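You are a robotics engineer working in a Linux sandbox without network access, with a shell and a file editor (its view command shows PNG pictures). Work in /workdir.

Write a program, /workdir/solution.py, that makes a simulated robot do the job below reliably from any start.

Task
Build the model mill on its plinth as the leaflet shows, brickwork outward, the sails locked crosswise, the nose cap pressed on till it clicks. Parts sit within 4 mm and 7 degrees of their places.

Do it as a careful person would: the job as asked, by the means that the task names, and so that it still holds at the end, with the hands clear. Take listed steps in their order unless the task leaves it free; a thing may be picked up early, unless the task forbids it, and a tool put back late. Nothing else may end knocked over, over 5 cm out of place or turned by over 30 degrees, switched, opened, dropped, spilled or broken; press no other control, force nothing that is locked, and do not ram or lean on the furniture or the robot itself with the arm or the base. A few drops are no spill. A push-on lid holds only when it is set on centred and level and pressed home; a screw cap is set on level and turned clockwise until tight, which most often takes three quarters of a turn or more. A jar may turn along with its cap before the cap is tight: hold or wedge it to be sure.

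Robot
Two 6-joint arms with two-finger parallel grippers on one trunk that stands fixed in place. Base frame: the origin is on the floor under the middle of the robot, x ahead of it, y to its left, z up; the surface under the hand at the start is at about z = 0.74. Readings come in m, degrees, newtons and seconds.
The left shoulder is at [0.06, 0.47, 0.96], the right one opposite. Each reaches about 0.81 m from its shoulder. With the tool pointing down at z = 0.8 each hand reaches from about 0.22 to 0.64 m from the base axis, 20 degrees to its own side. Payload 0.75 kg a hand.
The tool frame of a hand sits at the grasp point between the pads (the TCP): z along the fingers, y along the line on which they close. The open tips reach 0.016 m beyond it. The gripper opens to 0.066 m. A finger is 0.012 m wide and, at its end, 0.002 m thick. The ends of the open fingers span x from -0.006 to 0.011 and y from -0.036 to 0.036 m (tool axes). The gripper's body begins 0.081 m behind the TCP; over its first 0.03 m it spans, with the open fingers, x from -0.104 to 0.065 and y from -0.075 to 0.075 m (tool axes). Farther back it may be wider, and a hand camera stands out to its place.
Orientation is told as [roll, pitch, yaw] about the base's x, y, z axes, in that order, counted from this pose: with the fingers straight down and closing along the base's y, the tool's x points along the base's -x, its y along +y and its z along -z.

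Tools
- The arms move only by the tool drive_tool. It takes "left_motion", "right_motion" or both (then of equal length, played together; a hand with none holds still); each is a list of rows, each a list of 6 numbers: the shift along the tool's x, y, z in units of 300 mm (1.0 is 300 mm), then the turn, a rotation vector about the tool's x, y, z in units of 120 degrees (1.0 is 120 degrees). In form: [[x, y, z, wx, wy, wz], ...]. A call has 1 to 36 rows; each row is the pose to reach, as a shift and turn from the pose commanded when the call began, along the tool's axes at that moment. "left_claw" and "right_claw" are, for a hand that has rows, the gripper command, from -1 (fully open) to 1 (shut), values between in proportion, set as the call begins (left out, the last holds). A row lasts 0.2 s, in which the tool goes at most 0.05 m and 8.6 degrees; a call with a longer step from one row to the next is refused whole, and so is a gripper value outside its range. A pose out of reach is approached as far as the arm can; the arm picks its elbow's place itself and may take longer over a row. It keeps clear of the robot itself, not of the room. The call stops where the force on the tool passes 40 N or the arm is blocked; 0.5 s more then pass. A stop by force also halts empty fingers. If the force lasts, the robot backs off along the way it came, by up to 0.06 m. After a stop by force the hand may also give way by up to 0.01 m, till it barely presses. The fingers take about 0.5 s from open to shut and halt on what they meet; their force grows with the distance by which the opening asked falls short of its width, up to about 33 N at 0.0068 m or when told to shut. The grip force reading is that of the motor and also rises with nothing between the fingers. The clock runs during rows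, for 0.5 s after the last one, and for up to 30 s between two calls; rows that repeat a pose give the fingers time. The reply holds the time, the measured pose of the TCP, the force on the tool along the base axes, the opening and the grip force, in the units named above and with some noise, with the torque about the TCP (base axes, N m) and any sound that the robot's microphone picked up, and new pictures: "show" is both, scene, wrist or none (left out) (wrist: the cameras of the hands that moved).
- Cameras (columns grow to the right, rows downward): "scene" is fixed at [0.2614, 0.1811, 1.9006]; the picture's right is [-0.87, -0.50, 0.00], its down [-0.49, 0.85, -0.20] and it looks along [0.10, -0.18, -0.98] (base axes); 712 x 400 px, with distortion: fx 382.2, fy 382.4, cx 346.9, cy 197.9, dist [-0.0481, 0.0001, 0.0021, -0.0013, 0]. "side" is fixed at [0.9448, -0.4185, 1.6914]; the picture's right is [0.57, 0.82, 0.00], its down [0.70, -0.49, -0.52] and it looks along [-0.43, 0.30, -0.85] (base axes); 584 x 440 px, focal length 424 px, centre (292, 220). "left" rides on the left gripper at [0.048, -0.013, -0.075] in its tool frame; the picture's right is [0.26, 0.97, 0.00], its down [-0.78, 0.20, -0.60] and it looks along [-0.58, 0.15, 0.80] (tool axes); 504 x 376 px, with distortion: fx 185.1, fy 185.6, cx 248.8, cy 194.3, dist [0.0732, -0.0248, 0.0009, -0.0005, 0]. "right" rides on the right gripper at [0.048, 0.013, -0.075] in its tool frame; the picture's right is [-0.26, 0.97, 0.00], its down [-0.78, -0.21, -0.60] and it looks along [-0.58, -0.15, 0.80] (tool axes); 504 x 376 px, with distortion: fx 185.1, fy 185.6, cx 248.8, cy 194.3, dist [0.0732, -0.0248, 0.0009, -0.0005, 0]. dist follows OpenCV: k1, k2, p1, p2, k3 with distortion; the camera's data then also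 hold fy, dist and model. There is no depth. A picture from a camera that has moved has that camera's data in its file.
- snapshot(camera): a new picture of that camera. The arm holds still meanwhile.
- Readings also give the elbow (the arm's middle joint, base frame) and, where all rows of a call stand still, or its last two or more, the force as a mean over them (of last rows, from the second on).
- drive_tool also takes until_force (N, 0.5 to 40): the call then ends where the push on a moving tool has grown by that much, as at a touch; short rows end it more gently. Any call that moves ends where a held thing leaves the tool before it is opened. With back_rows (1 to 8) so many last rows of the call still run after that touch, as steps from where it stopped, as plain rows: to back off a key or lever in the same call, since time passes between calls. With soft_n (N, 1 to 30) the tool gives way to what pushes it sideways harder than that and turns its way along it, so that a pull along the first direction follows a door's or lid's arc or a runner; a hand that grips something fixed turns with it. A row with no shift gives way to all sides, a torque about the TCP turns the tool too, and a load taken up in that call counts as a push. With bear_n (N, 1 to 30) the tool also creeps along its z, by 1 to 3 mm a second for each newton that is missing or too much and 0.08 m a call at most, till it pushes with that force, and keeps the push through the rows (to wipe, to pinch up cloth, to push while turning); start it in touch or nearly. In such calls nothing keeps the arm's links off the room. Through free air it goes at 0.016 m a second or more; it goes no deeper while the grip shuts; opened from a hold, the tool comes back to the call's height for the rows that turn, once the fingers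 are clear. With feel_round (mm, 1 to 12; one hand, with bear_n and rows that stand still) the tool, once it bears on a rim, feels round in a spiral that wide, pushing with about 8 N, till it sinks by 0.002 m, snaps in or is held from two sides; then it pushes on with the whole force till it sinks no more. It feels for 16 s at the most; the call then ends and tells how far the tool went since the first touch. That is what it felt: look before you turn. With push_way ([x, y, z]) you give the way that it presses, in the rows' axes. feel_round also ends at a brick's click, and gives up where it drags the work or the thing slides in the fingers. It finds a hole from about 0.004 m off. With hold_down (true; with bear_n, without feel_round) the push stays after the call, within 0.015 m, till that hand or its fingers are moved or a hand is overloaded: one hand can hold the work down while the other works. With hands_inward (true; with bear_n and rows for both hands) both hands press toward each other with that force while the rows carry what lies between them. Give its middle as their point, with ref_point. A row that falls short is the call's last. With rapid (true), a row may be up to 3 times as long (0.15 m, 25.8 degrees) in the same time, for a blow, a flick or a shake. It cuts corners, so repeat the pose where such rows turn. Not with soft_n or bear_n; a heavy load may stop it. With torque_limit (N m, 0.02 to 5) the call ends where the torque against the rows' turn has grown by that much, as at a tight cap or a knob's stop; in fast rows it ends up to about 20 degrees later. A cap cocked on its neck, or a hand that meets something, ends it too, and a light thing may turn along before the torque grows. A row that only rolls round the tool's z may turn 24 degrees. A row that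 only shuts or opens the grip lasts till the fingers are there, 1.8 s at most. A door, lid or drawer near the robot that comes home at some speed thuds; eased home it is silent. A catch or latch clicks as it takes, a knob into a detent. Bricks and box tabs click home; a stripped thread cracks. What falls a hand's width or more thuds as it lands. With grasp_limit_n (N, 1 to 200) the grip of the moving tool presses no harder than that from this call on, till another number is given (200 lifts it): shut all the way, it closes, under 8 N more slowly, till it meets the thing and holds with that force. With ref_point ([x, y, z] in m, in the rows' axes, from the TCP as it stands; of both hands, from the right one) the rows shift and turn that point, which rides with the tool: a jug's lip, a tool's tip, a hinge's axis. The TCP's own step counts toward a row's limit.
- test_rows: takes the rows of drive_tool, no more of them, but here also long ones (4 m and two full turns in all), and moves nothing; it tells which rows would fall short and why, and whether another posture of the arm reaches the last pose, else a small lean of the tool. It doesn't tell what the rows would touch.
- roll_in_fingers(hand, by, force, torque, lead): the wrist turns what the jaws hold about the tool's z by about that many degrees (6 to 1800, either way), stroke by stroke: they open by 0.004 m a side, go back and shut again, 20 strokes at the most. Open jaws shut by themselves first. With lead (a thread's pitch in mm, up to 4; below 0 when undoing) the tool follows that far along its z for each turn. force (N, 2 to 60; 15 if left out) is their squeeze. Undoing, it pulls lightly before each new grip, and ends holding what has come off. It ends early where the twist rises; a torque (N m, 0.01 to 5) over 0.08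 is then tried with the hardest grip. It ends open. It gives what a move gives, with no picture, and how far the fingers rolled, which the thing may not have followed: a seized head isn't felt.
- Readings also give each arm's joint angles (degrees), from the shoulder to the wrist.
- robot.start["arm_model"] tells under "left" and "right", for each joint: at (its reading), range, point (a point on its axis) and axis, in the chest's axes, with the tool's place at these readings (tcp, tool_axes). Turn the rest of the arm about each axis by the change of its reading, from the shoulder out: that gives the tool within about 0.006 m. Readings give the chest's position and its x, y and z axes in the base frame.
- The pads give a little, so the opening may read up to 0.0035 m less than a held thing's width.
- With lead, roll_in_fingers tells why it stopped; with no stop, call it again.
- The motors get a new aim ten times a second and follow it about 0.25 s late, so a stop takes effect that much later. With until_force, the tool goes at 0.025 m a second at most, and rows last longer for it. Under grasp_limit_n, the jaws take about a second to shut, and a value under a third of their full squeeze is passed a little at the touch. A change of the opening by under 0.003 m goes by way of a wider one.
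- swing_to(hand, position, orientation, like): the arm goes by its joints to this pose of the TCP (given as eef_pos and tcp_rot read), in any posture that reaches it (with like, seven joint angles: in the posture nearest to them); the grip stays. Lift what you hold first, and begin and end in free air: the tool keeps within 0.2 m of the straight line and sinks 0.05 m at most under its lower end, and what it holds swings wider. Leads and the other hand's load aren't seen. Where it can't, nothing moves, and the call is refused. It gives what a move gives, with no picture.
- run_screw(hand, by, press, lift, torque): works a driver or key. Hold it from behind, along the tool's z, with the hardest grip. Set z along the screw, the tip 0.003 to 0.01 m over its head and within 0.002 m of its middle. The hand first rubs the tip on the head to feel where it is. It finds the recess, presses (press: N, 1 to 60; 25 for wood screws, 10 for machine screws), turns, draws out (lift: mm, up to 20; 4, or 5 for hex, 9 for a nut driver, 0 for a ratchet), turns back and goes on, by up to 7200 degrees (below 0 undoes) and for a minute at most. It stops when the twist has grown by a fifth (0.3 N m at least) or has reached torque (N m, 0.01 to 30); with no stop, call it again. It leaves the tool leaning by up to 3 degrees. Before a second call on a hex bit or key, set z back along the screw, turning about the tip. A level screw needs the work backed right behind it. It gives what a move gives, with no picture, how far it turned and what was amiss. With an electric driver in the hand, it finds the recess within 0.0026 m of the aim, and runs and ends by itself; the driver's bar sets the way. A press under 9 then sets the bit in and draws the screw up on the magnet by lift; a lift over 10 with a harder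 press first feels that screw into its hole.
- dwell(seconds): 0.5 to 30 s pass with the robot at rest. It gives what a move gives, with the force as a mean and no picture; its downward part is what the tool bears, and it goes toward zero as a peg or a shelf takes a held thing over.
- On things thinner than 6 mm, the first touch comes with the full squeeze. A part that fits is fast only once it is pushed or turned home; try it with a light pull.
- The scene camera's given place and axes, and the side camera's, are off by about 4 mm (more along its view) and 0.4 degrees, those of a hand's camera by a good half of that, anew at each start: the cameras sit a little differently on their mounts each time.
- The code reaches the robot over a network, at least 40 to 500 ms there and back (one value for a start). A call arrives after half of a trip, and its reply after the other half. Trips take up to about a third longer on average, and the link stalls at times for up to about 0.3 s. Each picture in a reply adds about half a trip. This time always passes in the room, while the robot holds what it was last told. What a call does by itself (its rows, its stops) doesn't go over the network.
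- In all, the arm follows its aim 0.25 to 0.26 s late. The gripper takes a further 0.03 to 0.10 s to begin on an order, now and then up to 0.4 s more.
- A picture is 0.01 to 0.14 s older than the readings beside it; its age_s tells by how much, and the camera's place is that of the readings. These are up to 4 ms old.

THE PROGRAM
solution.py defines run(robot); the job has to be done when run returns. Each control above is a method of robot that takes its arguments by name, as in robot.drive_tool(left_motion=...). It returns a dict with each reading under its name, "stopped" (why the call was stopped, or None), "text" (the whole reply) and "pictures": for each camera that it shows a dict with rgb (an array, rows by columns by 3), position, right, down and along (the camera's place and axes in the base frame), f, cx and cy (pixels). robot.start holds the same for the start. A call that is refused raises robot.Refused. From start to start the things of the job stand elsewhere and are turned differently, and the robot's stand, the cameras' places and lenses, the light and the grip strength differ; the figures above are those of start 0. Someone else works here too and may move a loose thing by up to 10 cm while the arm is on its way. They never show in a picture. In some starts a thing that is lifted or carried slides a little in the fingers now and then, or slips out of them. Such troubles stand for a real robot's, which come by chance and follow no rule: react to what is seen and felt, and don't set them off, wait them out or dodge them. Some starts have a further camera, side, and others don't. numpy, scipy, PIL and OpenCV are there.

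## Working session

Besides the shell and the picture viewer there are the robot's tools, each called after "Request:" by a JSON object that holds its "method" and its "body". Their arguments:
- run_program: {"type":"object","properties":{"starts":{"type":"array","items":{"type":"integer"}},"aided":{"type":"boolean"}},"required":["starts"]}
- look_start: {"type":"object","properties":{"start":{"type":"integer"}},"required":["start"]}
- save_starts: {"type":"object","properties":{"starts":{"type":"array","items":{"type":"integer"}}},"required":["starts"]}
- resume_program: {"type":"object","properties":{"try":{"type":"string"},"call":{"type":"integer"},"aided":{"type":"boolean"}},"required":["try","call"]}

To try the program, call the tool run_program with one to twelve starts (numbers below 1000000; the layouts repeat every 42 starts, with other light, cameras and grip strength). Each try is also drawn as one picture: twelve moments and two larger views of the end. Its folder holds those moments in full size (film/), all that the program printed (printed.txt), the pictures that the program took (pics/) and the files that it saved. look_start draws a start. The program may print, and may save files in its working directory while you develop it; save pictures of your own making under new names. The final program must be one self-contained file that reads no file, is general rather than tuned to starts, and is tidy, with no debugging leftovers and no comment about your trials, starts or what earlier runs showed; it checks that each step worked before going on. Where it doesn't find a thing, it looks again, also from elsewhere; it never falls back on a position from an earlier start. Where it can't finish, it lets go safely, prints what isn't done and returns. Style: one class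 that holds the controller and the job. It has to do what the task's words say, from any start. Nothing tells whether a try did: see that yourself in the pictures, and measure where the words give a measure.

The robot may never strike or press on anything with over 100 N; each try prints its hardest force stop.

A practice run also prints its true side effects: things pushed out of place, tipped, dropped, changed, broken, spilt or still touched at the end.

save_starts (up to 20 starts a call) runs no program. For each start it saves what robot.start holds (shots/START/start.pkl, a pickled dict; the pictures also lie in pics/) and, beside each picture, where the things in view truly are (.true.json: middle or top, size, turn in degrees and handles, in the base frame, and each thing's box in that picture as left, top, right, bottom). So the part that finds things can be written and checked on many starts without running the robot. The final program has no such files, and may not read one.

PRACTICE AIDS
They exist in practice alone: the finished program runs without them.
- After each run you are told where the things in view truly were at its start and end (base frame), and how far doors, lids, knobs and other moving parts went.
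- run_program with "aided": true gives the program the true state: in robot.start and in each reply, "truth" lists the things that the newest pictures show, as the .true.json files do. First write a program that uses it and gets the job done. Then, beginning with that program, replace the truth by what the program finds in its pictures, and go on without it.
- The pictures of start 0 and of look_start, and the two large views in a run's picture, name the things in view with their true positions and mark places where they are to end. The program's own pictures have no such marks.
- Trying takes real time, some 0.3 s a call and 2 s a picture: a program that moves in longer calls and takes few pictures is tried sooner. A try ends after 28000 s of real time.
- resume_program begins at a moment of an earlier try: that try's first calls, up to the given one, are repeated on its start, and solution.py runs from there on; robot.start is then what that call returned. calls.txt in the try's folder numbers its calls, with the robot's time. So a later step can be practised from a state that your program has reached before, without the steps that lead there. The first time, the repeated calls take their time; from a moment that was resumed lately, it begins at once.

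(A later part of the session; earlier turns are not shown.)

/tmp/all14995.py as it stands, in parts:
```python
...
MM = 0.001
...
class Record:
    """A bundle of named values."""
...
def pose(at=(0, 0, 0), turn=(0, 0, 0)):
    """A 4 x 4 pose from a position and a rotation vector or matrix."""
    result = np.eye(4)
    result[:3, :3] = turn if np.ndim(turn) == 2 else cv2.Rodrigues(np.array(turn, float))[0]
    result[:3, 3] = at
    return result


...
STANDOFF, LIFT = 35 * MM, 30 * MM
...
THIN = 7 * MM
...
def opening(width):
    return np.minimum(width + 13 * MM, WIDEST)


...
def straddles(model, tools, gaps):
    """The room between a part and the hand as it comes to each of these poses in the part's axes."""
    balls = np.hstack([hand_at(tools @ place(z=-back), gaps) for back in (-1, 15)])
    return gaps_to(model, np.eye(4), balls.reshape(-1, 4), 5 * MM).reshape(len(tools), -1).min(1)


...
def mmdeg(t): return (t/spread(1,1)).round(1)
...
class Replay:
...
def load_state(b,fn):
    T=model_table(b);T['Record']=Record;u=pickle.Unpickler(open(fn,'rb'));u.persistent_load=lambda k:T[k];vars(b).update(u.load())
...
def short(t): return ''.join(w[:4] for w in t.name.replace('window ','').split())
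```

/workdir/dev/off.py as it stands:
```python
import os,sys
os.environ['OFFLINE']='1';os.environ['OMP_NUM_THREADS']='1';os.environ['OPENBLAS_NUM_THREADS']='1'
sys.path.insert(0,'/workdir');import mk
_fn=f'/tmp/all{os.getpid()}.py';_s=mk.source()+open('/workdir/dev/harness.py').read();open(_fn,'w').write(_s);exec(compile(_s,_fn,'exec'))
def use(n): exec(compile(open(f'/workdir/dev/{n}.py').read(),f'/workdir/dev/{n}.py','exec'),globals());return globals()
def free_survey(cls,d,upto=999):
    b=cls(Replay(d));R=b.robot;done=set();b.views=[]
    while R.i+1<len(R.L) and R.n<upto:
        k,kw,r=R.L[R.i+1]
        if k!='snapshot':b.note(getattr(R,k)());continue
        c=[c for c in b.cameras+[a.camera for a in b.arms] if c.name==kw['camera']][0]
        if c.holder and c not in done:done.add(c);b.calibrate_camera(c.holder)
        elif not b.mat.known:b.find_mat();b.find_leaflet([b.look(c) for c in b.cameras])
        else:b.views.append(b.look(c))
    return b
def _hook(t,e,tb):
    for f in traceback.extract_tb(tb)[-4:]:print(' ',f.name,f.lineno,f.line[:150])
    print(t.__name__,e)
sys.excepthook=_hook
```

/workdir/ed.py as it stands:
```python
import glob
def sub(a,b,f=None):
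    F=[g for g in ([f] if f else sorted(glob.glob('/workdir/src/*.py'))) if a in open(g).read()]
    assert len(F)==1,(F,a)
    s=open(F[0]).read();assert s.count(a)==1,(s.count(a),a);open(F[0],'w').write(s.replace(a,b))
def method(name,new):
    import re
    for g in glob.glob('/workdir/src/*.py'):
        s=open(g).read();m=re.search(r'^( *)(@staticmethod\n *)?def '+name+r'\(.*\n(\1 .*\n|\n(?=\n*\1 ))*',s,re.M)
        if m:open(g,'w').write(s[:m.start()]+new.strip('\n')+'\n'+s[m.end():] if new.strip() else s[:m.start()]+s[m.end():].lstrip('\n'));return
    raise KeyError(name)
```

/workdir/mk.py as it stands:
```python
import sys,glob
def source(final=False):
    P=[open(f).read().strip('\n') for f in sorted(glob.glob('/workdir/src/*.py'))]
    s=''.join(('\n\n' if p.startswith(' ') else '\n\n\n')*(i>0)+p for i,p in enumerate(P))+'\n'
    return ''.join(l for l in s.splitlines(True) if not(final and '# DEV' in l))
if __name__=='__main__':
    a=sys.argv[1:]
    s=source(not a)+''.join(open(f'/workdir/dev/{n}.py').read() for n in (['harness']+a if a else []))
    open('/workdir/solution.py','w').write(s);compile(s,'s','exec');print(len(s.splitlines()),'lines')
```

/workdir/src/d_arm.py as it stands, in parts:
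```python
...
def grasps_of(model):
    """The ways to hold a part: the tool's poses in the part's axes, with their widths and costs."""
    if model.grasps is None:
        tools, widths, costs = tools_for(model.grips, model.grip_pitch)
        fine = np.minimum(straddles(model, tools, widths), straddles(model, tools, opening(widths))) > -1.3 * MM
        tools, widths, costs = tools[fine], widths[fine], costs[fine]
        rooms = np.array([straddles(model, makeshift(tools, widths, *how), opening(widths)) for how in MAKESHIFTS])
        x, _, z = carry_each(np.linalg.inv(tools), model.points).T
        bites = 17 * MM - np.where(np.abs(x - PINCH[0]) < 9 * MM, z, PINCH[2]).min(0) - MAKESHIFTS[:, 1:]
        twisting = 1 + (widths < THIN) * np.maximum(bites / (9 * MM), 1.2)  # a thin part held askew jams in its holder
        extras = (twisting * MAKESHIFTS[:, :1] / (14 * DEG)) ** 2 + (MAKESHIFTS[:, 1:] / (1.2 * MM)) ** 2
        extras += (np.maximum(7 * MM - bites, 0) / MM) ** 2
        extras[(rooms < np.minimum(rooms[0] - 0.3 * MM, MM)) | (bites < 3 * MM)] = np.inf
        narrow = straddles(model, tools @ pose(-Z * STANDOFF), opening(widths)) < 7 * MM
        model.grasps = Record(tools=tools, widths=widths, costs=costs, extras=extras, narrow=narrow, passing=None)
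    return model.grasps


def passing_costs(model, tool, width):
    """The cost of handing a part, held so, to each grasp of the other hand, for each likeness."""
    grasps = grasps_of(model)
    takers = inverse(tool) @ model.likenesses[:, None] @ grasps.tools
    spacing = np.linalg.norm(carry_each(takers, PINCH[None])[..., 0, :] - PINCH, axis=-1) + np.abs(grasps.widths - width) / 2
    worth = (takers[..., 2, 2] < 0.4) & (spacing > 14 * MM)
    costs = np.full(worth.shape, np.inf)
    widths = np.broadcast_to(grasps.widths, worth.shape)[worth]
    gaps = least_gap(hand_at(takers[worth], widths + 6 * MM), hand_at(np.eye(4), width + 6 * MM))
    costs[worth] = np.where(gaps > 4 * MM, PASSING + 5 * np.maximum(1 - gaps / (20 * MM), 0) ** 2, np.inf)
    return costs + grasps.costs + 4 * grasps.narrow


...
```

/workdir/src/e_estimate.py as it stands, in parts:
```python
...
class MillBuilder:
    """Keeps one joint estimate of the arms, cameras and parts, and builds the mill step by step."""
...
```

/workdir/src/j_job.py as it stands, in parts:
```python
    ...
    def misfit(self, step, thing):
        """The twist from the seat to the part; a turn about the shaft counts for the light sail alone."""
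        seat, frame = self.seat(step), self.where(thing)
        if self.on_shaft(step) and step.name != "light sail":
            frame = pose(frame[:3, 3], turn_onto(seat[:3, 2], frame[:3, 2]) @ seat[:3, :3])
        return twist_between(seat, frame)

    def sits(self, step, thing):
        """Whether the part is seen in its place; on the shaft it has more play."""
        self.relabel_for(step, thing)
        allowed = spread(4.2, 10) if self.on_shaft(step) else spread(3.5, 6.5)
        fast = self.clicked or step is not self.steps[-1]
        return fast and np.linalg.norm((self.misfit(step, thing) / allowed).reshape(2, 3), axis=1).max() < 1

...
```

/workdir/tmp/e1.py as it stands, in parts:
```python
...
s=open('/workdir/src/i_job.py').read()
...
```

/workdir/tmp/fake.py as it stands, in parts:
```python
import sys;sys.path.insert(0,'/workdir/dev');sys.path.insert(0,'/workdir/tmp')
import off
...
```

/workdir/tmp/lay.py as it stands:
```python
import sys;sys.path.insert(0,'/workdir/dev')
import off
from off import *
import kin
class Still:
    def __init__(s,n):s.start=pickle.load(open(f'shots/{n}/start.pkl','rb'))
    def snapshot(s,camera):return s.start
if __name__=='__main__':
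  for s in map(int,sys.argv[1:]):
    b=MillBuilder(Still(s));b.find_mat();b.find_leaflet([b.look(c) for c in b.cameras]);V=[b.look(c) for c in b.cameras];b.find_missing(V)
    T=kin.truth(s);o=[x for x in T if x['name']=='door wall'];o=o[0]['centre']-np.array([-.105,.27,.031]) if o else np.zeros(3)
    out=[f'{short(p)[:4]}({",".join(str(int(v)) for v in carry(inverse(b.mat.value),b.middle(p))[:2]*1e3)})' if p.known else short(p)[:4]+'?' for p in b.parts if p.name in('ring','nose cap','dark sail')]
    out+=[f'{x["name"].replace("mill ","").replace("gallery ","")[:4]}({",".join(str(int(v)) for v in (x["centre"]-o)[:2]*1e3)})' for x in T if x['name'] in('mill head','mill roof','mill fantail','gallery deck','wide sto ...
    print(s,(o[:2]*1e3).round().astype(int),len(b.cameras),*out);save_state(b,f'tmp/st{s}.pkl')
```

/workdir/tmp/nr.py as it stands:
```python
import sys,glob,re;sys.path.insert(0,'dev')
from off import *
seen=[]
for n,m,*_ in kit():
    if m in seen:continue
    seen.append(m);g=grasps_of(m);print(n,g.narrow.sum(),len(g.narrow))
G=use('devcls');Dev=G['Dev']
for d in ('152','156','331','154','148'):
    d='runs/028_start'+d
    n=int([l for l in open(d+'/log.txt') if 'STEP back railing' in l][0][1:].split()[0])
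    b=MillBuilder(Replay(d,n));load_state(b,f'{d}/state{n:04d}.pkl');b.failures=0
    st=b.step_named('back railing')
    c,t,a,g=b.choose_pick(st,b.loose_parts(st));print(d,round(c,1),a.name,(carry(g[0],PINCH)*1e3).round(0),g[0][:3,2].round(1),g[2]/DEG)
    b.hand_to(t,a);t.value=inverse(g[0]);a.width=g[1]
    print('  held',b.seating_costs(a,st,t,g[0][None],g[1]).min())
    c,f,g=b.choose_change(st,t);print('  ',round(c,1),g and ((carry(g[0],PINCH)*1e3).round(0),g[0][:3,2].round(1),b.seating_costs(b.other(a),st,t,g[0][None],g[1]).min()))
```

```bash
cd /workdir; cat > tmp/ed5.py <<'EOF'
import sys;sys.path.insert(0,'/workdir')
from ed import *
sub('''        narrow = straddles(model, tools @ pose(-Z * STANDOFF), opening(widths)) < 7 * MM
        model.grasps = Record(tools=tools, widths=widths, costs=costs, extras=extras, narrow=narrow, passing=None)
''','''        lengthwise = (widths < THIN) & (straddles(model, tools @ pose(-Z * 1.2 * STANDOFF), 0 * widths) < 0)
        model.grasps = Record(tools=tools, widths=widths, costs=costs, extras=extras, lengthwise=lengthwise, passing=None)
''')
sub('4 * grasps.narrow','3 * grasps.lengthwise')
EOF
python3 tmp/ed5.py; sed -i 's/narrow\.sum/lengthwise.sum/; s/len(g.narrow)/len(g.costs)/' tmp/nr.py; python3 tmp/nr.py; cat tmp/fk.sh; cat tmp/fake.py
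```

```text
back window wall 118 340
door wall 118 340
doorstep 0 146
deck 0 40
back railing 41 213
wide storey 0 70
medium storey 0 78
narrow storey 0 78
head 0 193
fantail 13 436
roof 0 526
ring 0 48
dark sail 0 114
light sail 0 114
nose cap 0 48
runs/028_start152 12.7 right [ 0.  0. 17.] [-0.3  0.  -1. ] 0.0
  held inf
   13.0 (array([-39.,   0.,  17.]), array([ 0.9, -0. , -0.5]), np.float64(1.679967582248132))
runs/028_start156 10.5 right [-39.   0.  17.] [ 0.7 -0.  -0.7] 0.0
  held 4.028551560988555
   14.6 (array([13.,  0., 17.]), array([-0.9,  0. , -0.5]), np.float64(inf))
runs/028_start331 12.4 right [ 0.  0. 17.] [-0.3  0.  -1. ] 0.0
  held inf
   12.7 (array([-39.,   0.,  17.]), array([ 0.9, -0. , -0.5]), np.float64(1.4017359439633525))
runs/028_start154 12.8 right [ 0.  0. 17.] [-0.3  0.  -1. ] 0.0
  held inf
   13.1 (array([-39.,   0.,  17.]), array([ 0.9, -0. , -0.5]), np.float64(1.7374562231328))
runs/028_start148 12.8 right [ 0.  0. 17.] [-0.3  0.  -1. ] 0.0
  held inf
   13.1 (array([-39.,   0.,  17.]), array([ 0.9, -0. , -0.5]), np.float64(1.7940929489307509))
cd /workdir; A=("$@"); H=$(( (${#A[@]}+1)/2 ))
(timeout 570 python3 tmp/fake.py ${A[@]:0:$H} > tmp/o1 2>&1 & timeout 570 python3 tmp/fake.py ${A[@]:$H} > tmp/o2 2>&1; wait); cat tmp/o1 tmp/o2
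import sys;sys.path.insert(0,'/workdir/dev');sys.path.insert(0,'/workdir/tmp')
import off
from off import *
from lay import Still
Still.Refused=type('R',(Exception,),{})
class Fake(MillBuilder):
    out=None
    def report(s,*a):pass
    def say(s,*a):pass
    def follow(s,arm,P,*k):
        if not np.isfinite(P).all():raise Trouble('reach')
        s.note_pose(arm,joint_frames(arm.shoulder,np.array(P[-1]))[-1]);return {'text':'click'}
    def set_gap(s,arm,g,**k): arm.gap=g if g>arm.width else arm.width-MM
    def regain_aim(s,a):pass
    def snapshot(s,c):return Record(pose=s.where(c),scores={})
    def study(s,v,*f,**k):v.scores={t:.9 for t in f};return v
    def study_again(s,*a):pass
    def judge(s,t,g,*a):s.j=getattr(s,'j',0)+1e-7;return .9+s.j,g
    def identify(s,*a):return 0,None
    def press_home(s,w):s.glide(w.arm,s.seating(w,0));s.out+=[f'nowatch {short(w.step)}']*(len(w.cameras)<2)
    def squeeze(s,*a):s.clicked=True
    def brace(s,a):
        try:super().brace(a)
        finally:c=s.brace_costs;s.out.append(f'BRACE{a.name[0]} {c[0,:144].min():.1f} {c[:,:144].min():.1f} {c[:,144:].min():.1f}')
    def recover(s,t):s.out.append('!'+str(t).replace('the ','')+'<'+'/'.join(f.name for f in traceback.extract_tb(t.__traceback__)[3:])+'>'*('way' in str(t)) if 'way' in str(t) else '!'+str(t)[:8]);sys.stdout=None;super().recover(t);sys.stdout=sys.__stdout__
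    def search(s,t):raise Trouble('lost')
    def take(s,arm,t,g):
        if not t.holder and (s.plan_cost[0]>6 or abs(g[2])>.2):s.out.append(f'{short(t)}:{arm.name[0]}{s.plan_cost[0]:.0f}'+(f'sk{g[2]/DEG:.0f}' if g[2] else '')+f'w{g[1]*1e3:.0f}')
        super().take(arm,t,g)
    def change_grasp(s,t,f,tk):s.out.append('PASS' if tk else 'LAY');super().change_grasp(t,f,tk)
    def park(s,t):s.out.append('PARK');super().park(t)
def make(n):
    b=Fake(Still(0));load_state(b,f'tmp/{n}.pkl');b.out=[]
    for st,t in zip(b.steps,b.parts):t.moves_left=3*(st.base!='plinth' and len(st.holders)<4);t.doubts=0
    for t in b.parts+[b.mat,b.plinth,b.leaflet,b.jaws]:t.base=None;t.freedom=1
    for a in b.arms:a.home=np.array([-25*a.side,-27,122,0,75,0])*DEG
    for a in b.arms:a.way_back=None;a.wear=0;a.width=0;b.follow(a,[a.home])
    b.room[1]=(shape(ROBOT_STAND,pitch=500),np.eye(4))
    return b
if __name__=='__main__':
  for n in sys.argv[1:]:
    b=make(n);t0=time.time()
    for st in b.steps:
        if st is b.steps[-1]:o=b.out;b.out=[];save_state(b,f'tmp/cap_{n}.pkl');b.out=o
        C=[t for t in b.loose_parts(st) if t.known]
        if not C or not b.attempt(lambda:b.add(st),2):
            t=b.arms[0].load or b.arms[1].load
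            if t:b.hand_to(t,None);t.known=False
            if not t or t.model is not st.model:t=b.loose_parts(st)[0]
            b.put(t,b.seat(st),spread(0,0));b.built[st.name]=t;b.out+=['FAIL '+short(st)]*bool(C)
    print(n,b.mat.value[:2,3],' '.join(b.out),f'{time.time()-t0:.0f}s',flush=True)
```

```bash
cd /workdir; sed -i 's/t.moves_left=3\*/t.moves_left=4*/' tmp/fake.py; for d in runs/02[68]_start*; do grep -H TROUBLE $d/log.txt | sed -E 's/runs\/(...)_start([0-9]+)\/log.txt:\[([0-9]+) [^]]*\] TROUBLE/\1_\2 \3/; s/ add\/.*\/([a-z_]+\/[a-z_]+)$/ <\1/' | cut -c1-120; done | grep -v -E "028_(152|289)|026_16[23]"; bash tmp/fk.sh sv36 sv0 sv31 sv2; ls tmp/sv*.pkl | tr '\n' ' '
```

```text
026_128 620 the front railing does not go in <fit/pass_gate
026_136 246 the right window wall does not sit in its place add/fit/fit
026_136 551 the left arm has no free way <close_on/travel
026_138 914 the ring does not go home <fit/press_home
026_151 205 the left arm does not reach that far <glide/follow
026_151 238 the door wall is not where the hand is <take/close_on
026_151 404 the doorstep does not sit in its place add/fit/fit
026_153 204 the left arm does not reach that far <glide/follow
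026_153 221 the door wall is not where the hand is <take/close_on
026_153 520 the right railing does not sit in its place add/fit/fit
026_160 265 a pose was out of reach <send/check_move
026_160 804 the fingers missed the fantail <take/close_on
028_140 515 the right railing does not sit in its place add/fit/fit
028_140 809 the fingers missed the fantail <take/close_on
028_140 1057 the light sail does not sit in its place add/fit/fit
028_148 256 the right arm has no free way <go_home/travel
028_148 286 the door wall does not sit in its place add/fit/fit
028_154 238 the left arm does not reach that far <glide/follow
028_156 433 the right railing is not where the hand is <take/close_on
028_156 447 the right railing is not where the hand is <take/close_on
028_156 461 the right railing is not where the hand is <take/close_on
028_156 477 the right railing is not where the hand is <take/close_on
028_156 487 stopped in row 4 (right hand): the force on the tool passed its limit at 40 N (the readings are from after t
028_156 1009 the ring does not go home <fit/press_home
028_157 898 the nose cap does not sit in its place add/fit/fit
028_166 282 the right window wall does not go in <fit/pass_gate
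028_166 620 the deck left the left hand <send/check_move
028_331 1083 the light sail does not go home <fit/press_home
sv36 [0.4711 0.0424] fant:r19w40 PARK LAY roof:l18w43 PARK LAY door:l13w28 LAY righrail:r7w4 PASS fant:r12w37 BRACEr 1.9 1.9 20.7 59s
sv0 [ 0.528  -0.0034] fant:r22w40 PARK LAY roof:l13sk9w54 PARK LAY nosecap:r27sk-9w18 PARK LAY leftwall:l10w6 PASS backwall:l6w6 doorwall:l7w6 door:l11w28 LAY fronrail:r13w4 PASS leftrail:r7w4 PASS fant:l18w40 darksail:r7sk-27w16 BRACEr 1.9 1.9 20.8 71s
sv31 [0.4771 0.008 ] BRACEl 1.5 1.5 20.7 24s
sv2 [0.5357 0.0058] fant:r20w40 PARK LAY leftwall:l9w6 PASS backwall:l6w6 doorwall:l7w6 fronrail:r13w4 PASS righrail:r7w4 PASS fant:r13w37 darksail:r11sk-36w16 BRACEl 1.5 1.5 20.8 46s
tmp/sv0.pkl tmp/sv10.pkl tmp/sv100.pkl tmp/sv101.pkl tmp/sv104.pkl tmp/sv107.pkl tmp/sv110.pkl tmp/sv113.pkl tmp/sv117.pkl tmp/sv12.pkl tmp/sv2.pkl tmp/sv22.pkl tmp/sv27.pkl tmp/sv28.pkl tmp/sv3.pkl tmp/sv30.pkl tmp/sv31.pkl tmp/sv36.pkl tmp/sv37.pkl tmp/sv40.pkl tmp/sv41.pkl tmp/sv43.pkl tmp/sv45.pkl tmp/sv48.pkl tmp/sv49.pkl tmp/sv53.pkl tmp/sv55.pkl tmp/sv56.pkl tmp/sv61.pkl tmp/sv63.pkl tmp/sv66.pkl tmp/sv7.pkl tmp/sv74.pkl tmp/sv77.pkl tmp/sv88.pkl tmp/sv89.pkl tmp/sv92.pkl tmp/sv93.pkl tmp/sv99.pkl 
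```

```bash
cd /workdir; grep -H "left the" runs/02[1268]_start*/log.txt | sed -E 's/runs\/(...)_start([0-9]+)\/log.txt:\[([0-9]+) [^]]*\] TROUBLE/\1_\2 \3/; s/ add\/.*\/([a-z_]+\/[a-z_]+\/[a-z_]+\/[a-z_]+)$/ <\1/'; grep -H " search " runs/02[268]_start*/log.txt | cut -c1-90; python3 tmp/smoke.py sv31 | tail -5
```

```text
021_56 86 the fantail left the left hand <glide/follow/send/check_move
021_63 1036 the ring left the left hand <take_route/follow/send/check_move
021_74 938 the fantail left the right hand <glide/follow/send/check_move
021_74 979 the fantail left the right hand <glide/follow/send/check_move
022_110 786 the fantail left the right hand <glide/follow/send/check_move
026_162 132 the roof left the left hand <glide/follow/send/check_move
028_166 620 the deck left the left hand <take_route/follow/send/check_move
028_289 97 the fantail left the right hand <take_route/follow/send/check_move
028_289 791 the narrow storey left the left hand <take_route/follow/send/check_move
runs/022_start100/log.txt:[352 t666 c110]  search doorstep
runs/022_start101/log.txt:[378 t584 c67]  search narrow storey
runs/022_start110/log.txt:[614 t996 c133]  search wide storey
runs/022_start110/log.txt:[786 t1285 c164]  search fantail
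runs/022_start92/log.txt:[294 t531 c123]  search doorstep
runs/022_start93/log.txt:[347 t543 c96]  search doorstep
runs/022_start93/log.txt:[738 t1170 c145]  search medium storey
runs/022_start99/log.txt:[327 t596 c105]  search doorstep
runs/026_start126/log.txt:[75 t151 c50]  search doorstep
runs/026_start126/log.txt:[1113 t1925 c256]  search nose cap
runs/026_start136/log.txt:[811 t1523 c177]  search medium storey
runs/026_start144/log.txt:[271 t468 c68]  search narrow storey
runs/026_start151/log.txt:[872 t1485 c150]  search roof
runs/026_start153/log.txt:[668 t1161 c123]  search narrow storey
runs/026_start162/log.txt:[834 t1370 c156]  search roof
runs/026_start163/log.txt:[77 t152 c55]  search doorstep
runs/028_start140/log.txt:[647 t1080 c130]  search narrow storey
runs/028_start152/log.txt:[73 t149 c75]  search doorstep
runs/028_start154/log.txt:[73 t150 c74]  search doorstep
runs/028_start156/log.txt:[69 t109 c82]  search doorstep
runs/028_start157/log.txt:[433 t734 c93]  search wide storey
runs/028_start166/log.txt:[75 t157 c100]  search doorstep
runs/028_start166/log.txt:[405 t804 c186]  search medium storey
runs/028_start166/log.txt:[620 t1204 c217]  search deck
runs/028_start166/log.txt:[1059 t1962 c274]  search nose cap
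runs/028_start167/log.txt:[185 t332 c86]  search narrow storey
runs/028_start204/log.txt:[404 t731 c126]  search nose cap
runs/028_start289/log.txt:[102 t231 c108]  search roof
runs/028_start289/log.txt:[791 t1340 c199]  search narrow storey
runs/028_start289/log.txt:[880 t1480 c209]  search fantail
runs/028_start331/log.txt:[412 t856 c155]  search deck
[518 t1646 c38]   squeeze 2 [0. 0. 0.] [2.4 -6.0 -6.5 -1.0 -0.2 -0.4] brace [-10.4 -8.1 0.2] F [0.1 0.9 -0.4] [0.1 -0.7 -0.5]
[520 t1655 c38]   squeeze 0 [-0.0 -0.9 3.5 -0.0 0.0 -0.0] brace [-0.0 0.0 -0.0] F [0.1 0.9 -0.4] [0.1 -0.7 -0.5]
[526 t1666 c38]   left [-0.0 -0.9 3.5 -0.0 0.0 0.0] base [-0.0 0.0 0.0 -0.0 0.0 0.0]
[526 t1666 c38] DONE nose cap [-3.6 -0.8 3.7 -0.1 -0.0 -0.0]
The mill is built.
```

```bash
cd /workdir; cat > tmp/fs.py <<'EOF'
import sys,glob,re;sys.path.insert(0,'dev')
from off import *
for d in sorted(glob.glob('runs/02[68]_start*')):
    b=MillBuilder(Replay(d,0));load_state(b,sorted(glob.glob(d+'/state*.pkl'))[-1])
    print(d[5:],len(b.built)-1,[(short(s),mmdeg(b.misfit(s,b.built[s.name]))) for s in b.steps if s.name in b.built and not b.sits(s,b.built[s.name])],[(n,t.doubts) for n,t in b.built.items() if t.doubts>2])
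EOF
python3 tmp/fs.py
```

```text
026_start126 19 [('righwall', array([ 3.3,  3.9,  1.2,  6.8, -4.4, -0.2])), ('doorwall', array([  4.1,   5.3,   5.5,  14.9, -10.2,   0.4])), ('leftwall', array([-3.1,  0.1,  6. ,  6.1,  2.7, -0.5])), ('door', array([-0.5, -5.1,  1.4, 12.4, -0.6, -0.4])), ('backrail', array([-3.1, -1.5, -0.4,  1.7,  0.4, -0.3]))] []
026_start128 19 [('backwall', array([ -3.9,   6.1,   1.4,   1.8,   0.8, -11.4])), ('righwall', array([-1.4,  4.4,  2.1,  7.9,  0.8,  0.6])), ('doorwall', array([ 0.3,  1.4,  8.3,  8.7, -1.4, -1. ])), ('leftwall', array([-8.3, 21. , -0.8, 37.1, 14.1,  9.8])), ('leftrail', array([-3. , -0.8,  3.9, -4.5, -0.5,  0.1])), ('fronrail', array([ -1.4,  -5.5,   3. , -12.1,   1. ,   0.5]))] []
026_start136 19 [('doorwall', array([ 0.5,  2.9,  4.2,  4.3, -0.9, -0.2])), ('door', array([-1.6, -0.6, -1.1, -2.5,  6.7, -4.4])), ('backrail', array([-3.9, -2.5,  1.1, -3.7, -2. , -1.5])), ('righrail', array([ 0.2, -1.9,  0.8, -6.7,  0.1, -0.5])), ('fronrail', array([ -0.8,  -4.7,   1.1, -12.6,   0.5,  -0.1]))] []
026_start138 19 [('righwall', array([-0.9,  1.9,  2.7,  9.4,  2.4, -1.1])), ('doorwall', array([-0.3, -1.5,  4.5, -5.9, -0.5,  0.3])), ('leftwall', array([-0.5,  5.5,  2.5, 12.5,  1.5,  2.5])), ('door', array([ 0.4, -0.8,  2.9, 12.6, -0.2,  1.3])), ('backrail', array([-4.4, -0.1, -2.2,  2.3,  0.8, -8.5])), ('narrstor', array([ 3.5, -0.7, -0.8,  0.7, -0.3,  0.2]))] []
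026_start144 19 [('backwall', array([ 2.3,  0.7,  2.6,  4.8, -8.8,  1.2])), ('righwall', array([ 1.8,  2.8,  1.5,  7.2, -4.7,  0.2])), ('doorwall', array([-1. , -0.7,  3.4, -1. ,  2.9, -0.2])), ('leftwall', array([ 0.3,  3.8,  6.6,  9.2, -7.9, -7.5])), ('leftrail', array([-1.4, -0.4,  4.2, -0.8, -0.1, -0.8]))] []
026_start151 19 [('righwall', array([ 0.3,  5.3,  3.4, 15.8,  0.8, -4. ])), ('doorwall', array([-2.8,  5.5,  2. , 13.8,  7.8, -1.1])), ('leftwall', array([ 2.8,  3.5,  2.8, 10.4, -8.5,  0.4])), ('righrail', array([-0.2, -0.6,  4.2, -1.7, -3.2, -0.2]))] []
026_start153 19 [('backwall', array([ 1. ,  1.4,  3.1, 14.2, -7.3, -4.2])), ('righwall', array([-0. ,  2.6,  1.8,  7.8,  2.2, -3.1])), ('doorwall', array([ 1. ,  3. ,  2. , 10.9, -2.3, -1.6])), ('leftwall', array([ 3.9, -1. ,  4.7, 19.2,  2.5, -1.5])), ('backrail', array([ 3.1,  0.9,  3.3, -4.9, -0. , -0.6])), ('leftrail', array([ 7.7,  1.5,  2.7,  0.3, -2. ,  4.4]))] []
026_start160 19 [('righwall', array([ 0.2,  3.7,  1.9, 11.6, -0.2, -0.2])), ('doorwall', array([ 1.1,  3.6,  1.8, 13.6, -2.6,  1.3])), ('leftwall', array([ 0.2,  2.7,  3.6, -0.2, -1.6,  4.5])), ('righrail', array([ -0.3,   2.5,   3.8,  -1.8,   1.3, -13.7])), ('fronrail', array([ 0.1, -3. ,  1.5, -8.4, -0.5,  0.6]))] []
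026_start162 15 [('backwall', array([-4. ,  3.9,  1.5, 10.4, 10.2, -0.7])), ('doorwall', array([ 0.4,  4.6,  6.7, 13.6, -0.8, -0.7])), ('leftwall', array([ 1.2,  3.1,  1. ,  8.1, -3.2,  0.3]))] []
026_start163 15 [('righwall', array([ 0.7,  1.5,  3.5,  5.3, -1.6,  0.6])), ('doorwall', array([ 0.4,  2.3,  3. ,  5.2, -1.3, -1.1])), ('leftwall', array([-0.7,  2.8,  3.1,  6.4,  1.5,  0.1]))] []
026_start164 19 [('backwall', array([ 2. ,  2.7,  1.3,  8.2, -3. , -0.2])), ('doorwall', array([ 0.8,  1.2,  3.4,  2.3, -1.5, -1. ])), ('leftwall', array([ 4.8,  1.4, 10.8, 23.7, -4. ,  1.4])), ('fronrail', array([-3.3, -3.6, -5.2, -2.4, -2.5,  1.2]))] []
026_start165 19 [('doorwall', array([ 0. ,  0.8,  3.6,  4.6, -0.5, -0.2]))] []
028_start140 19 [('righwall', array([0.1, 0.2, 4.2, 4.3, 0.5, 1. ])), ('doorwall', array([-1.2, -3.6,  7.5, -1. , -1.5,  0.4])), ('leftwall', array([ 0.2,  1.9,  3.1,  6.2, -0.8,  0.4])), ('door', array([-1.7,  0.6, -3.2, -2.5, -1.5,  0.3])), ('ring', array([-0.7,  0.8, -8.8,  2.6, -0.7, -0. ]))] []
028_start148 19 [('righwall', array([-0.2,  1.9,  2.7,  6.6,  0.9,  1.3]))] []
028_start152 6 [('deck', array([-28.5,  -0.4,   0.6,  -0.5,  -0.1,  -1.9]))] []
028_start154 19 [('backwall', array([-6. , -0.3, 13.2,  4.3, 15. , 13.3])), ('righwall', array([-0.3,  5.6,  2.1,  7.6, -3.1,  2.2])), ('doorwall', array([-0.5,  1.1,  6.4,  9.5,  1.6, -3.1])), ('leftwall', array([-1.7,  3. ,  5.8,  8.1, -1.9, -2. ])), ('door', array([-0.7, -4.8,  2.2, -0.6, -1.4, -0.4]))] []
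028_start155 19 [('righwall', array([ 0.9,  3.3,  2.9,  6. , -0.2, -0.6])), ('doorwall', array([-1.8,  9.4,  2.7, 19.7,  4.8,  4.1])), ('leftrail', array([ 1.2, -1.2,  3.5, -5.3, -0.7, -0.3]))] []
028_start156 19 [('doorwall', array([ 0.7, -0.5,  4. ,  0.2, -0.1, -0.2])), ('leftwall', array([ 7.6,  1.7,  7.6, 19.7,  0.3,  1.5])), ('backrail', array([ 1.4, -4.4, -4. , -9.3,  5.3, -0. ]))] []
028_start157 19 [('backwall', array([-0.7,  3.3,  2.4,  8.6, -4. ,  0.9])), ('leftwall', array([ 1.4,  3.5,  2.3, 11.9, -1.3,  2.1])), ('deck', array([ 3.4,  0.8, -0.9,  0.4,  0.7,  0.1])), ('backrail', array([-0.3, -0.6,  4.8, -1.7,  0. , -2.7])), ('righrail', array([-1.8, -5. ,  2.8, -9. , -1.2, -0.8]))] []
028_start166 19 [('righwall', array([ 1.9,  3. ,  2.4,  7.6, -4.2, -0.9])), ('leftwall', array([ 0.3,  1.4,  3.6, 11.4,  1.5, -0.5])), ('door', array([ 0.5, -2.5,  4.7,  2.1,  1. ,  0.7])), ('backrail', array([-4.5, -1.4,  0.4, -0.5,  0.1, -3.5]))] []
028_start167 19 [('backwall', array([-3.7, -3. ,  8. ,  7.9, -6. ,  1.7])), ('righwall', array([-0. ,  0.4,  2.4, 10.5,  3.3, -0. ])), ('leftwall', array([ 1.4, -1.8,  4.4,  7.6,  2.8, -1.5]))] []
028_start204 19 [('righwall', array([ 2. ,  4.7,  3.9, 13.9, -5. ,  1.1])), ('doorwall', array([ 2.8,  4.1,  1.2,  5.4, -2.7, -1.6])), ('leftwall', array([ 0.2,  2.1,  2.1, 13.9, -4.7, -3.5])), ('fronrail', array([ 0.6, -2.5,  0.6, -6.2, -1.7,  0.7]))] []
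028_start289 14 [('righwall', array([ 1.2,  1.8,  2.9,  7.4, -4.2,  0.9])), ('doorwall', array([ 0.1,  0.6,  4.5,  2.5, -0.5, -1.2])), ('leftwall', array([ 0.4,  1.8,  3.6,  5. ,  0.3, -0. ])), ('door', array([-0.1, -1.8, -2.2, -2.4,  5.2, -4. ]))] []
028_start331 19 [('backwall', array([-0.6, -2.8,  8.7,  2.3,  9.6,  4.2])), ('doorwall', array([ 0.8,  2.2,  2.2,  8.3, -3.7, -1.7])), ('leftwall', array([-0.8,  1.7,  1.4,  6.1,  4.1, -0.2])), ('leftrail', array([-4.6,  1.6, -1.8,  7.7,  0. ,  1.6])), ('righrail', array([ -0.2, -12.8,   2.3, -31.8,  -0.9,  -0.5])), ('fronrail', array([  0.9,   0.3,   0.3, -11.2,  -1. ,   0.2]))] [('right railing', 8)]
```

```bash
cd /workdir && python3 mk.py && wc -l solution.py && awk 'length>128' solution.py | head && python3 -m pyflakes solution.py 2>&1 | head; grep -n "DEV\|open(\|pickle\|print(" solution.py | head -20
```

```text
2438 lines
2438 solution.py
python3.13: No module named pyflakes
2381:        print(f"Trying again: {trouble}.")
2434:        print(f"Not done: {', '.join(missing)}." if missing else "The mill is built.")
```

```bash
cd /workdir && cat src/j_job.py
```

```text
    # ------------------------------------------------------------ seating a part

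    @staticmethod
    def on_shaft(step):
        return step.seat[2, 2] < 0.5

    def misfit(self, step, thing):
        """The twist from the seat to the part; a turn about the shaft counts for the light sail alone."""
        seat, frame = self.seat(step), self.where(thing)
        if self.on_shaft(step) and step.name != "light sail":
            frame = pose(frame[:3, 3], turn_onto(seat[:3, 2], frame[:3, 2]) @ seat[:3, :3])
        return twist_between(seat, frame)

    def sits(self, step, thing):
        """Whether the part is seen in its place; on the shaft it has more play."""
        self.relabel_for(step, thing)
        allowed = spread(4.2, 10) if self.on_shaft(step) else spread(3.5, 6.5)
        fast = self.clicked or step is not self.steps[-1]
        return fast and np.linalg.norm((self.misfit(step, thing) / allowed).reshape(2, 3), axis=1).max() < 1

    def take_aim(self, work):
        """Notes where the seat is and how the part is held. A part on the shaft may be rocking the mill,
        so the seat then stays where it was, and only its turn is renewed."""
        seat, thing = self.seat(work.step), work.thing
        if self.threaded(thing):
            turned_like = seat if work.step.name == "light sail" else self.where(thing)
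            seat = frames_of(work.seat[:3, 3], turned_like[:3, 1], work.seat[:3, 2])
        work.seat, work.grip = seat, inverse(thing.value)

    @staticmethod
    def seating(work, height):
        """The tool's pose that holds the part so far before its seat."""
        return work.seat @ pose(Z * height) @ work.aside @ work.grip

    def post_watcher(self, work, space):
        """Sets the other hand's camera across the working hand's line of sight, and elsewhere than at the last attempt."""
        watcher, thing, threading = self.other(work.arm), work.thing, self.on_shaft(work.step)
        point = carry(work.seat, Z * thing.model.entry)
        if threading:
            point = carry(self.built["head"].value, SHAFT_TIP + 15 * MM * X)
        own, last = (unit(self.where(arm.camera)[:3, 3] - point) for arm in (work.arm, watcher))

        def dislike(ways):
            across = 2 * (ways[:, 2] - 0.3) ** 2 + 10 * (ways @ work.seat[:3, 2] + 0.35) ** 2 + 10 * (ways @ own) ** 4
            return (across if threading else self.off_broadside(thing, ways)) + 4 * (work.arm.wear > 1) * (ways @ last) ** 4

        if self.look_on(watcher, point, dislike, max(thing.model.radius, 25 * MM * threading), space):
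            work.cameras.append(watcher.camera)

    def watch(self, work, cameras, touched=1.0):
        """Looks at the part and at what it is to sit on, which may have been rocked; tells whether it was seen.
        If the part seems to have slid in the fingers, their own camera has a look too."""
        thing, before, own = work.thing, work.thing.value, work.arm.camera
        bases = [self.built[work.step.base]] + [self.built["dark sail"] for _ in range(work.step.name == "light sail")]
        for part in self.built.values():
            self.unsettle(part, spread(0.25, 0.35) * touched * (1 + 3 * (part.freedom is THREADED)))
        self.unsettle(thing, spread(0.5, 1.2))
        views = {camera: self.look(camera, *bases, thing) for camera in cameras}
        if thing.holder and cameras[-1] is not own and apart(thing.value, before)[0] > 2.5 * MM:
            self.unsettle(thing, spread(0.5, 1.2))
            views[own] = self.look(own, *bases, thing)
        if thing.holder and len(views) == 2:
            self.check_grip(thing, *map(views.get, work.cameras))
        return max(view.scores.get(thing, 0) for view in views.values()) > SURE

    def review(self, work, cameras):
        """Takes aim anew after a look, and makes sure that the part can still be seated if it has swung in the fingers."""
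        arm, thing, before = work.arm, work.thing, work.grip
        self.watch(work, cameras)
        self.take_aim(work)
        if apart(before, work.grip)[1] > 8 * DEG and not self.threaded(thing):
            if self.seating_costs(arm, work.step, thing, work.grip[None], arm.width)[0, 0] > 50:
                raise Trouble(f"the {work.step.name} has swung in the fingers")
        arm.way_back = self.seating(work, thing.model.entry + HOVER)

    def gauge(self, work):
        """The part's misfit after a push, as seen from the side; on the shaft it takes both cameras."""
        self.watch(work, work.cameras[::-1][:1 + self.on_shaft(work.step)], 2)
        self.report("saw", work)  # DEV
        return self.misfit(work.step, work.thing)

    def push(self, work, start, end, vigour=0):
        """Moves the part from one height to the other, rubbing it to and fro so that it slips in.
        The arm yields outward as it presses, so it aims a little inward, and learns from its misses."""
        arm, threading, count = work.arm, self.on_shaft(work.step), 3 + int(abs(start - end) / (4 * MM) + 27 * vigour)
        _, outward, axis = frames_of(0 * Z, work.seat[:3, 3] - arm.shoulder, work.seat[:3, 2])[:3, :3].T
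        tools = np.array([self.seating(work, height) for height in np.linspace(start, end, count)])
        self.rub(arm, shifted(tools, work.lead - 0.8 * MM * outward * max(vigour, threading)), axis, vigour)
        self.report(f"pushed {vigour}", work)  # DEV
        miss, gain = carry(tools[-1], PINCH) - carry(arm.tool, PINCH), 0.35 * (not vigour) if threading else 0.25 * vigour
        work.lead = np.clip(work.lead + gain * (miss - axis * (miss @ axis)), -1.5 * MM, 1.5 * MM)

    def line_up(self, work, gate):
        """Holds the part just before the gate, after a look at it there; tells whether the arm got it there."""
        self.settle(work.arm, self.seating(work, gate.height + 5 * MM), 2.5 * MM)
        self.review(work, work.cameras)
        self.settle(work.arm, self.seating(work, gate.height + 2.5 * MM), 0.8 * MM, work.seat[:3, 2])
        self.report("lined", work)  # DEV
        return np.linalg.norm((inverse(work.seat) @ self.where(work.thing))[:2, 3]) < 3.5 * MM

    def pass_gate(self, work, gate):
        """Lines the part up and tries it lightly, each time a little differently, until it goes in."""
        for attempt, vigour in zip(range(8), itertools.cycle(gate.vigours)):
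            work.aside = nudged(np.eye(4), self.random.normal(0, attempt * spread(0.06 * (X + Y), 0.07 * Z)))
            if not self.line_up(work, gate):
                continue
            aim = gate.height - gate.depth
            self.push(work, aim + 2.5 * MM if vigour else gate.height + MM, aim, vigour)
            misfit = self.gauge(work)
            if 1.2 * MM < gate.height - misfit[2] < THROUGH:
                self.push(work, aim, aim - 3 * MM, 0.4 * vigour)
                misfit = self.gauge(work)
            level = self.on_shaft(work.step) or abs(misfit[4]) < 4 * DEG
            if gate.height - misfit[2] > THROUGH and np.linalg.norm(misfit[:2]) < 3.5 * MM and level:
                work.aside, work.lead = nudged(np.eye(4), twist_between(np.eye(4), work.aside) / 2), work.lead / 2
                return
        raise Trouble(f"the {work.step.name} does not go in")

    def press_home(self, work):
        """Slides the part on, stretch by stretch; where it sticks, the hand eases off and then rubs it on.
        On the shaft it gives up sooner, since a part that sticks there takes the tower along."""
        height, stalls, threading = self.misfit(work.step, work.thing)[2], 0, self.on_shaft(work.step)
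        for _ in range(14):
            stretch = (10 if threading else 14) * MM / (1 + bool(stalls))
            self.push(work, height - MM, max(height - stretch, -(2 + stalls) * MM), 0.2 * stalls)
            height, before = self.gauge(work)[2], height
            if height < (2 + 0.5 * stalls) * MM:
                return
            stalls = (stalls + 1) * (height > before - 3 * MM)
            if stalls:
                self.settle(work.arm, self.seating(work, height + MM), MM)
            if stalls > (2 if threading else 4):
                break
        raise Trouble(f"the {work.step.name} does not go home")

    def square_up(self, arm, step, thing):
        """Turns and shifts a part of the tower, within its play, toward where the leaflet has it."""
        frame, start, most = self.where(thing), arm.tool, spread(1.5 * (X + Y), 15 * Z)
        twist = np.clip(twist_between(frame, self.drawn_place(step)), -most, most)
        if np.abs(twist / spread(1.4, 1.2)).max() > 1:
            self.glide(arm, nudged(frame, twist) @ inverse(frame) @ start)
        for part in self.with_riders(thing) if not thing.holder else ():
            part.value = arm.tool @ inverse(start) @ part.value

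    def brace(self, arm):
        """Takes hold of the head."""
        head, other = self.built["head"], self.other(arm)
        tools, widths, costs = tools_for(BRACES, 10)
        slants = np.array([0, -9, 9, -18, 18]) * DEG
        tools = np.array([makeshift(tools, widths, slant, (costs == 0) * widths * abs(np.sin(slant)) / 2) for slant in slants])
        costs = costs + self.reach_costs(arm, head, head.value @ tools, widths, 0 * Z) + (slants[:, None] / (3 * DEG)) ** 2
        fine = np.isfinite(costs)
        if fine.any():
            balls = self.arm_balls(arm, self.postures(arm, head.value @ tools[fine]), WIDEST)
            costs[fine] += 99 * (least_gap(balls, self.body(other)) < 5 * MM)
        self.brace_costs = costs  # DEV
        if not costs.min() < 99:
            raise Trouble("the head cannot be held")
        best = np.unravel_index(costs.argmin(), costs.shape)
        self.close_on(arm, head, tools[best], widths[best[1]])

    def squeeze(self, arms, tools, before, after):
        """Has the hands push against each other, going from one force and common shift to the next."""
        motions = {}
        for arm, tool, sign in zip(arms, tools, (1, -1)):
            leverage = sign * tool[:3, :3] @ tool_rates(joint_frames(0, arm.joints))[:3]
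            aims = motions[arm] = []
            for force, shift in (before + (after - before) * share for share in (0.3, 0.6, 0.9, 1, 1, 1)):
                way = np.tanh(force @ leverage / 0.15) * (sign > 0)
                aims.append(self.aim_for(arm, self.postures(arm, shifted(tool, shift)), way, sign * force))
            if not np.isfinite(aims).all():
                raise Trouble(f"the {arm.name} arm does not reach that far")
        rows = {f"{arm.name}_motion": [(twist_between(arm.commanded, aim) / spread(300, 120)).tolist() for aim in aims]
                for arm, aims in motions.items()}
        reply = self.robot.drive_tool(**rows)
        for arm in arms:
            arm.commanded = motions[arm][-1]
        self.check_move(reply, arms)

    def click(self, work):
        """Presses the cap on, harder and harder until it clicks, while the other hand takes up the push.
        If nothing is heard, a light pull shows whether it is fast."""
        arm, helper = work.arm, self.other(work.arm)
        self.settle(arm, self.seating(work, self.misfit(work.step, work.thing)[2]), MM)
        self.brace(helper)
        tools, state = [arm.tool, helper.tool], np.zeros((2, 3))
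        line = unit(carry(tools[1], PINCH) - carry(tools[0], PINCH))
        for force in (2, 4, 6, 8, 10, 12, 14, 17, 20, 23, 26):
            state, before = np.array([line * force, state[1] - 0.8 * (helper.tool - tools[1])[:3, 3]]), state
            self.squeeze([arm, helper], tools, before, state)
            self.report(f"squeeze {force} {state[1] / MM}", work)  # DEV
            if self.clicked or apart(inverse(tools[1]) @ tools[0], inverse(helper.tool) @ arm.tool)[0] > 14 * MM:
                break
        self.squeeze([arm, helper], tools, state, state / 2)
        self.squeeze([arm, helper], tools, state / 2, state * 0)
        self.report("squeeze 0", work)  # DEV
        if not self.clicked:
            self.glide(arm, self.seating(work, 14 * MM), 4 * MM)
            self.clicked = self.gauge(work)[2] < 3 * MM
            if not self.clicked:
                raise Trouble("the nose cap did not click")
        self.let_go(arm)
        self.watch(work, work.cameras[:1], 2)
        self.square_up(helper, self.step_named("head"), self.built["head"])
        self.let_go(helper)

    def fit(self, step, thing):
        """Seats a held part while the other hand's camera looks on from the side."""
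        arm, model = thing.holder, thing.model
        work = Record(step=step, thing=thing, arm=arm, cameras=[arm.camera], seat=self.seat(step), aside=np.eye(4), lead=0 * Z)
        self.take_aim(work)
        arm.wear, self.clicked = arm.wear + 1, self.clicked and self.threaded(thing)
        hover, home = (self.seating(work, height) for height in (model.entry + HOVER, 0))
        space = self.make_room(arm, [hover, home, home @ pose(-Z * STANDOFF)])
        if not self.depth_in(step, thing):
            self.travel(arm, self.postures(arm, hover))
        arm.way_back = hover
        self.post_watcher(work, space)
        self.unsettle(thing, SLACKS[1] / 2)
        self.review(work, work.cameras[::-1])
        for gate in model.gates:
            if gate.height - self.misfit(step, thing)[2] < THROUGH:
                self.pass_gate(work, gate)
        if step is self.steps[-1]:
            self.click(work)
        else:
            self.press_home(work)
            if any(later.base == step.name for later in self.steps):
                self.square_up(arm, step, thing)
            self.let_go(arm)
        self.unsettle(thing, spread(1, 1 + 2 * self.on_shaft(step)))
        seen = self.watch(work, work.cameras, 2)
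        self.report("left", work)  # DEV
        if not (seen and self.sits(step, thing)):
            raise Trouble(f"the {step.name} does not sit in its place")

    # ------------------------------------------------------------ the job

    def recover(self, trouble):
        """Draws the hands back from whatever they were at, an empty one first."""
        print(f"Trying again: {trouble}.")
        self.unsettle_mat(3)
        for part in self.built.values():
            self.unsettle(part, spread(0.4, 0.8))
        for arm in sorted(self.arms, key=lambda arm: bool(arm.load)):
            with contextlib.suppress(Trouble, self.robot.Refused):
                if arm.load and self.threaded(arm.load):
                    self.let_go(arm)
                elif arm.way_back is not None:
                    self.back_off(arm)

    def attempt(self, action, tries):
        for self.failures in range(tries):
            try:
                action()
                return True
            except (Trouble, self.robot.Refused, ValueError, IndexError, cv2.error) as trouble:
                self.recover(trouble)
        return False

    def left_in_seat(self, step):
        """The part that an earlier attempt left in the step's seat, if a new look shows that it sits well."""
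        for thing in self.loose_parts(step):
            if thing.known and not thing.holder and self.depth_in(step, thing):
                self.inspect(thing)
                if self.sits(step, thing):
                    return thing
        return None

    def add(self, step):
        thing = self.left_in_seat(step)
        if not thing:
            self.look_ahead(step)
            thing = self.fetch(step)
            self.fit(step, thing)
        self.built[step.name] = thing
        thing.base, thing.freedom = self.built[step.base], THREADED if self.on_shaft(step) else 1

    def withdraw(self):
        """Lays down what is still held and takes the hands away."""
        for arm in self.arms:
            if arm.load:
                self.attempt(lambda: arm.load and self.park(arm.load), 3)
        for arm in self.arms:
            self.attempt(lambda: self.go_home(arm), 3)

    def build(self):
        if self.attempt(self.survey, 3):
            for step in self.steps:
                if not self.attempt(lambda: self.add(step), 10):
                    break
        self.withdraw()
        missing = [step.name for step in self.steps if step.name not in self.built]
        print(f"Not done: {', '.join(missing)}." if missing else "The mill is built.")
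```

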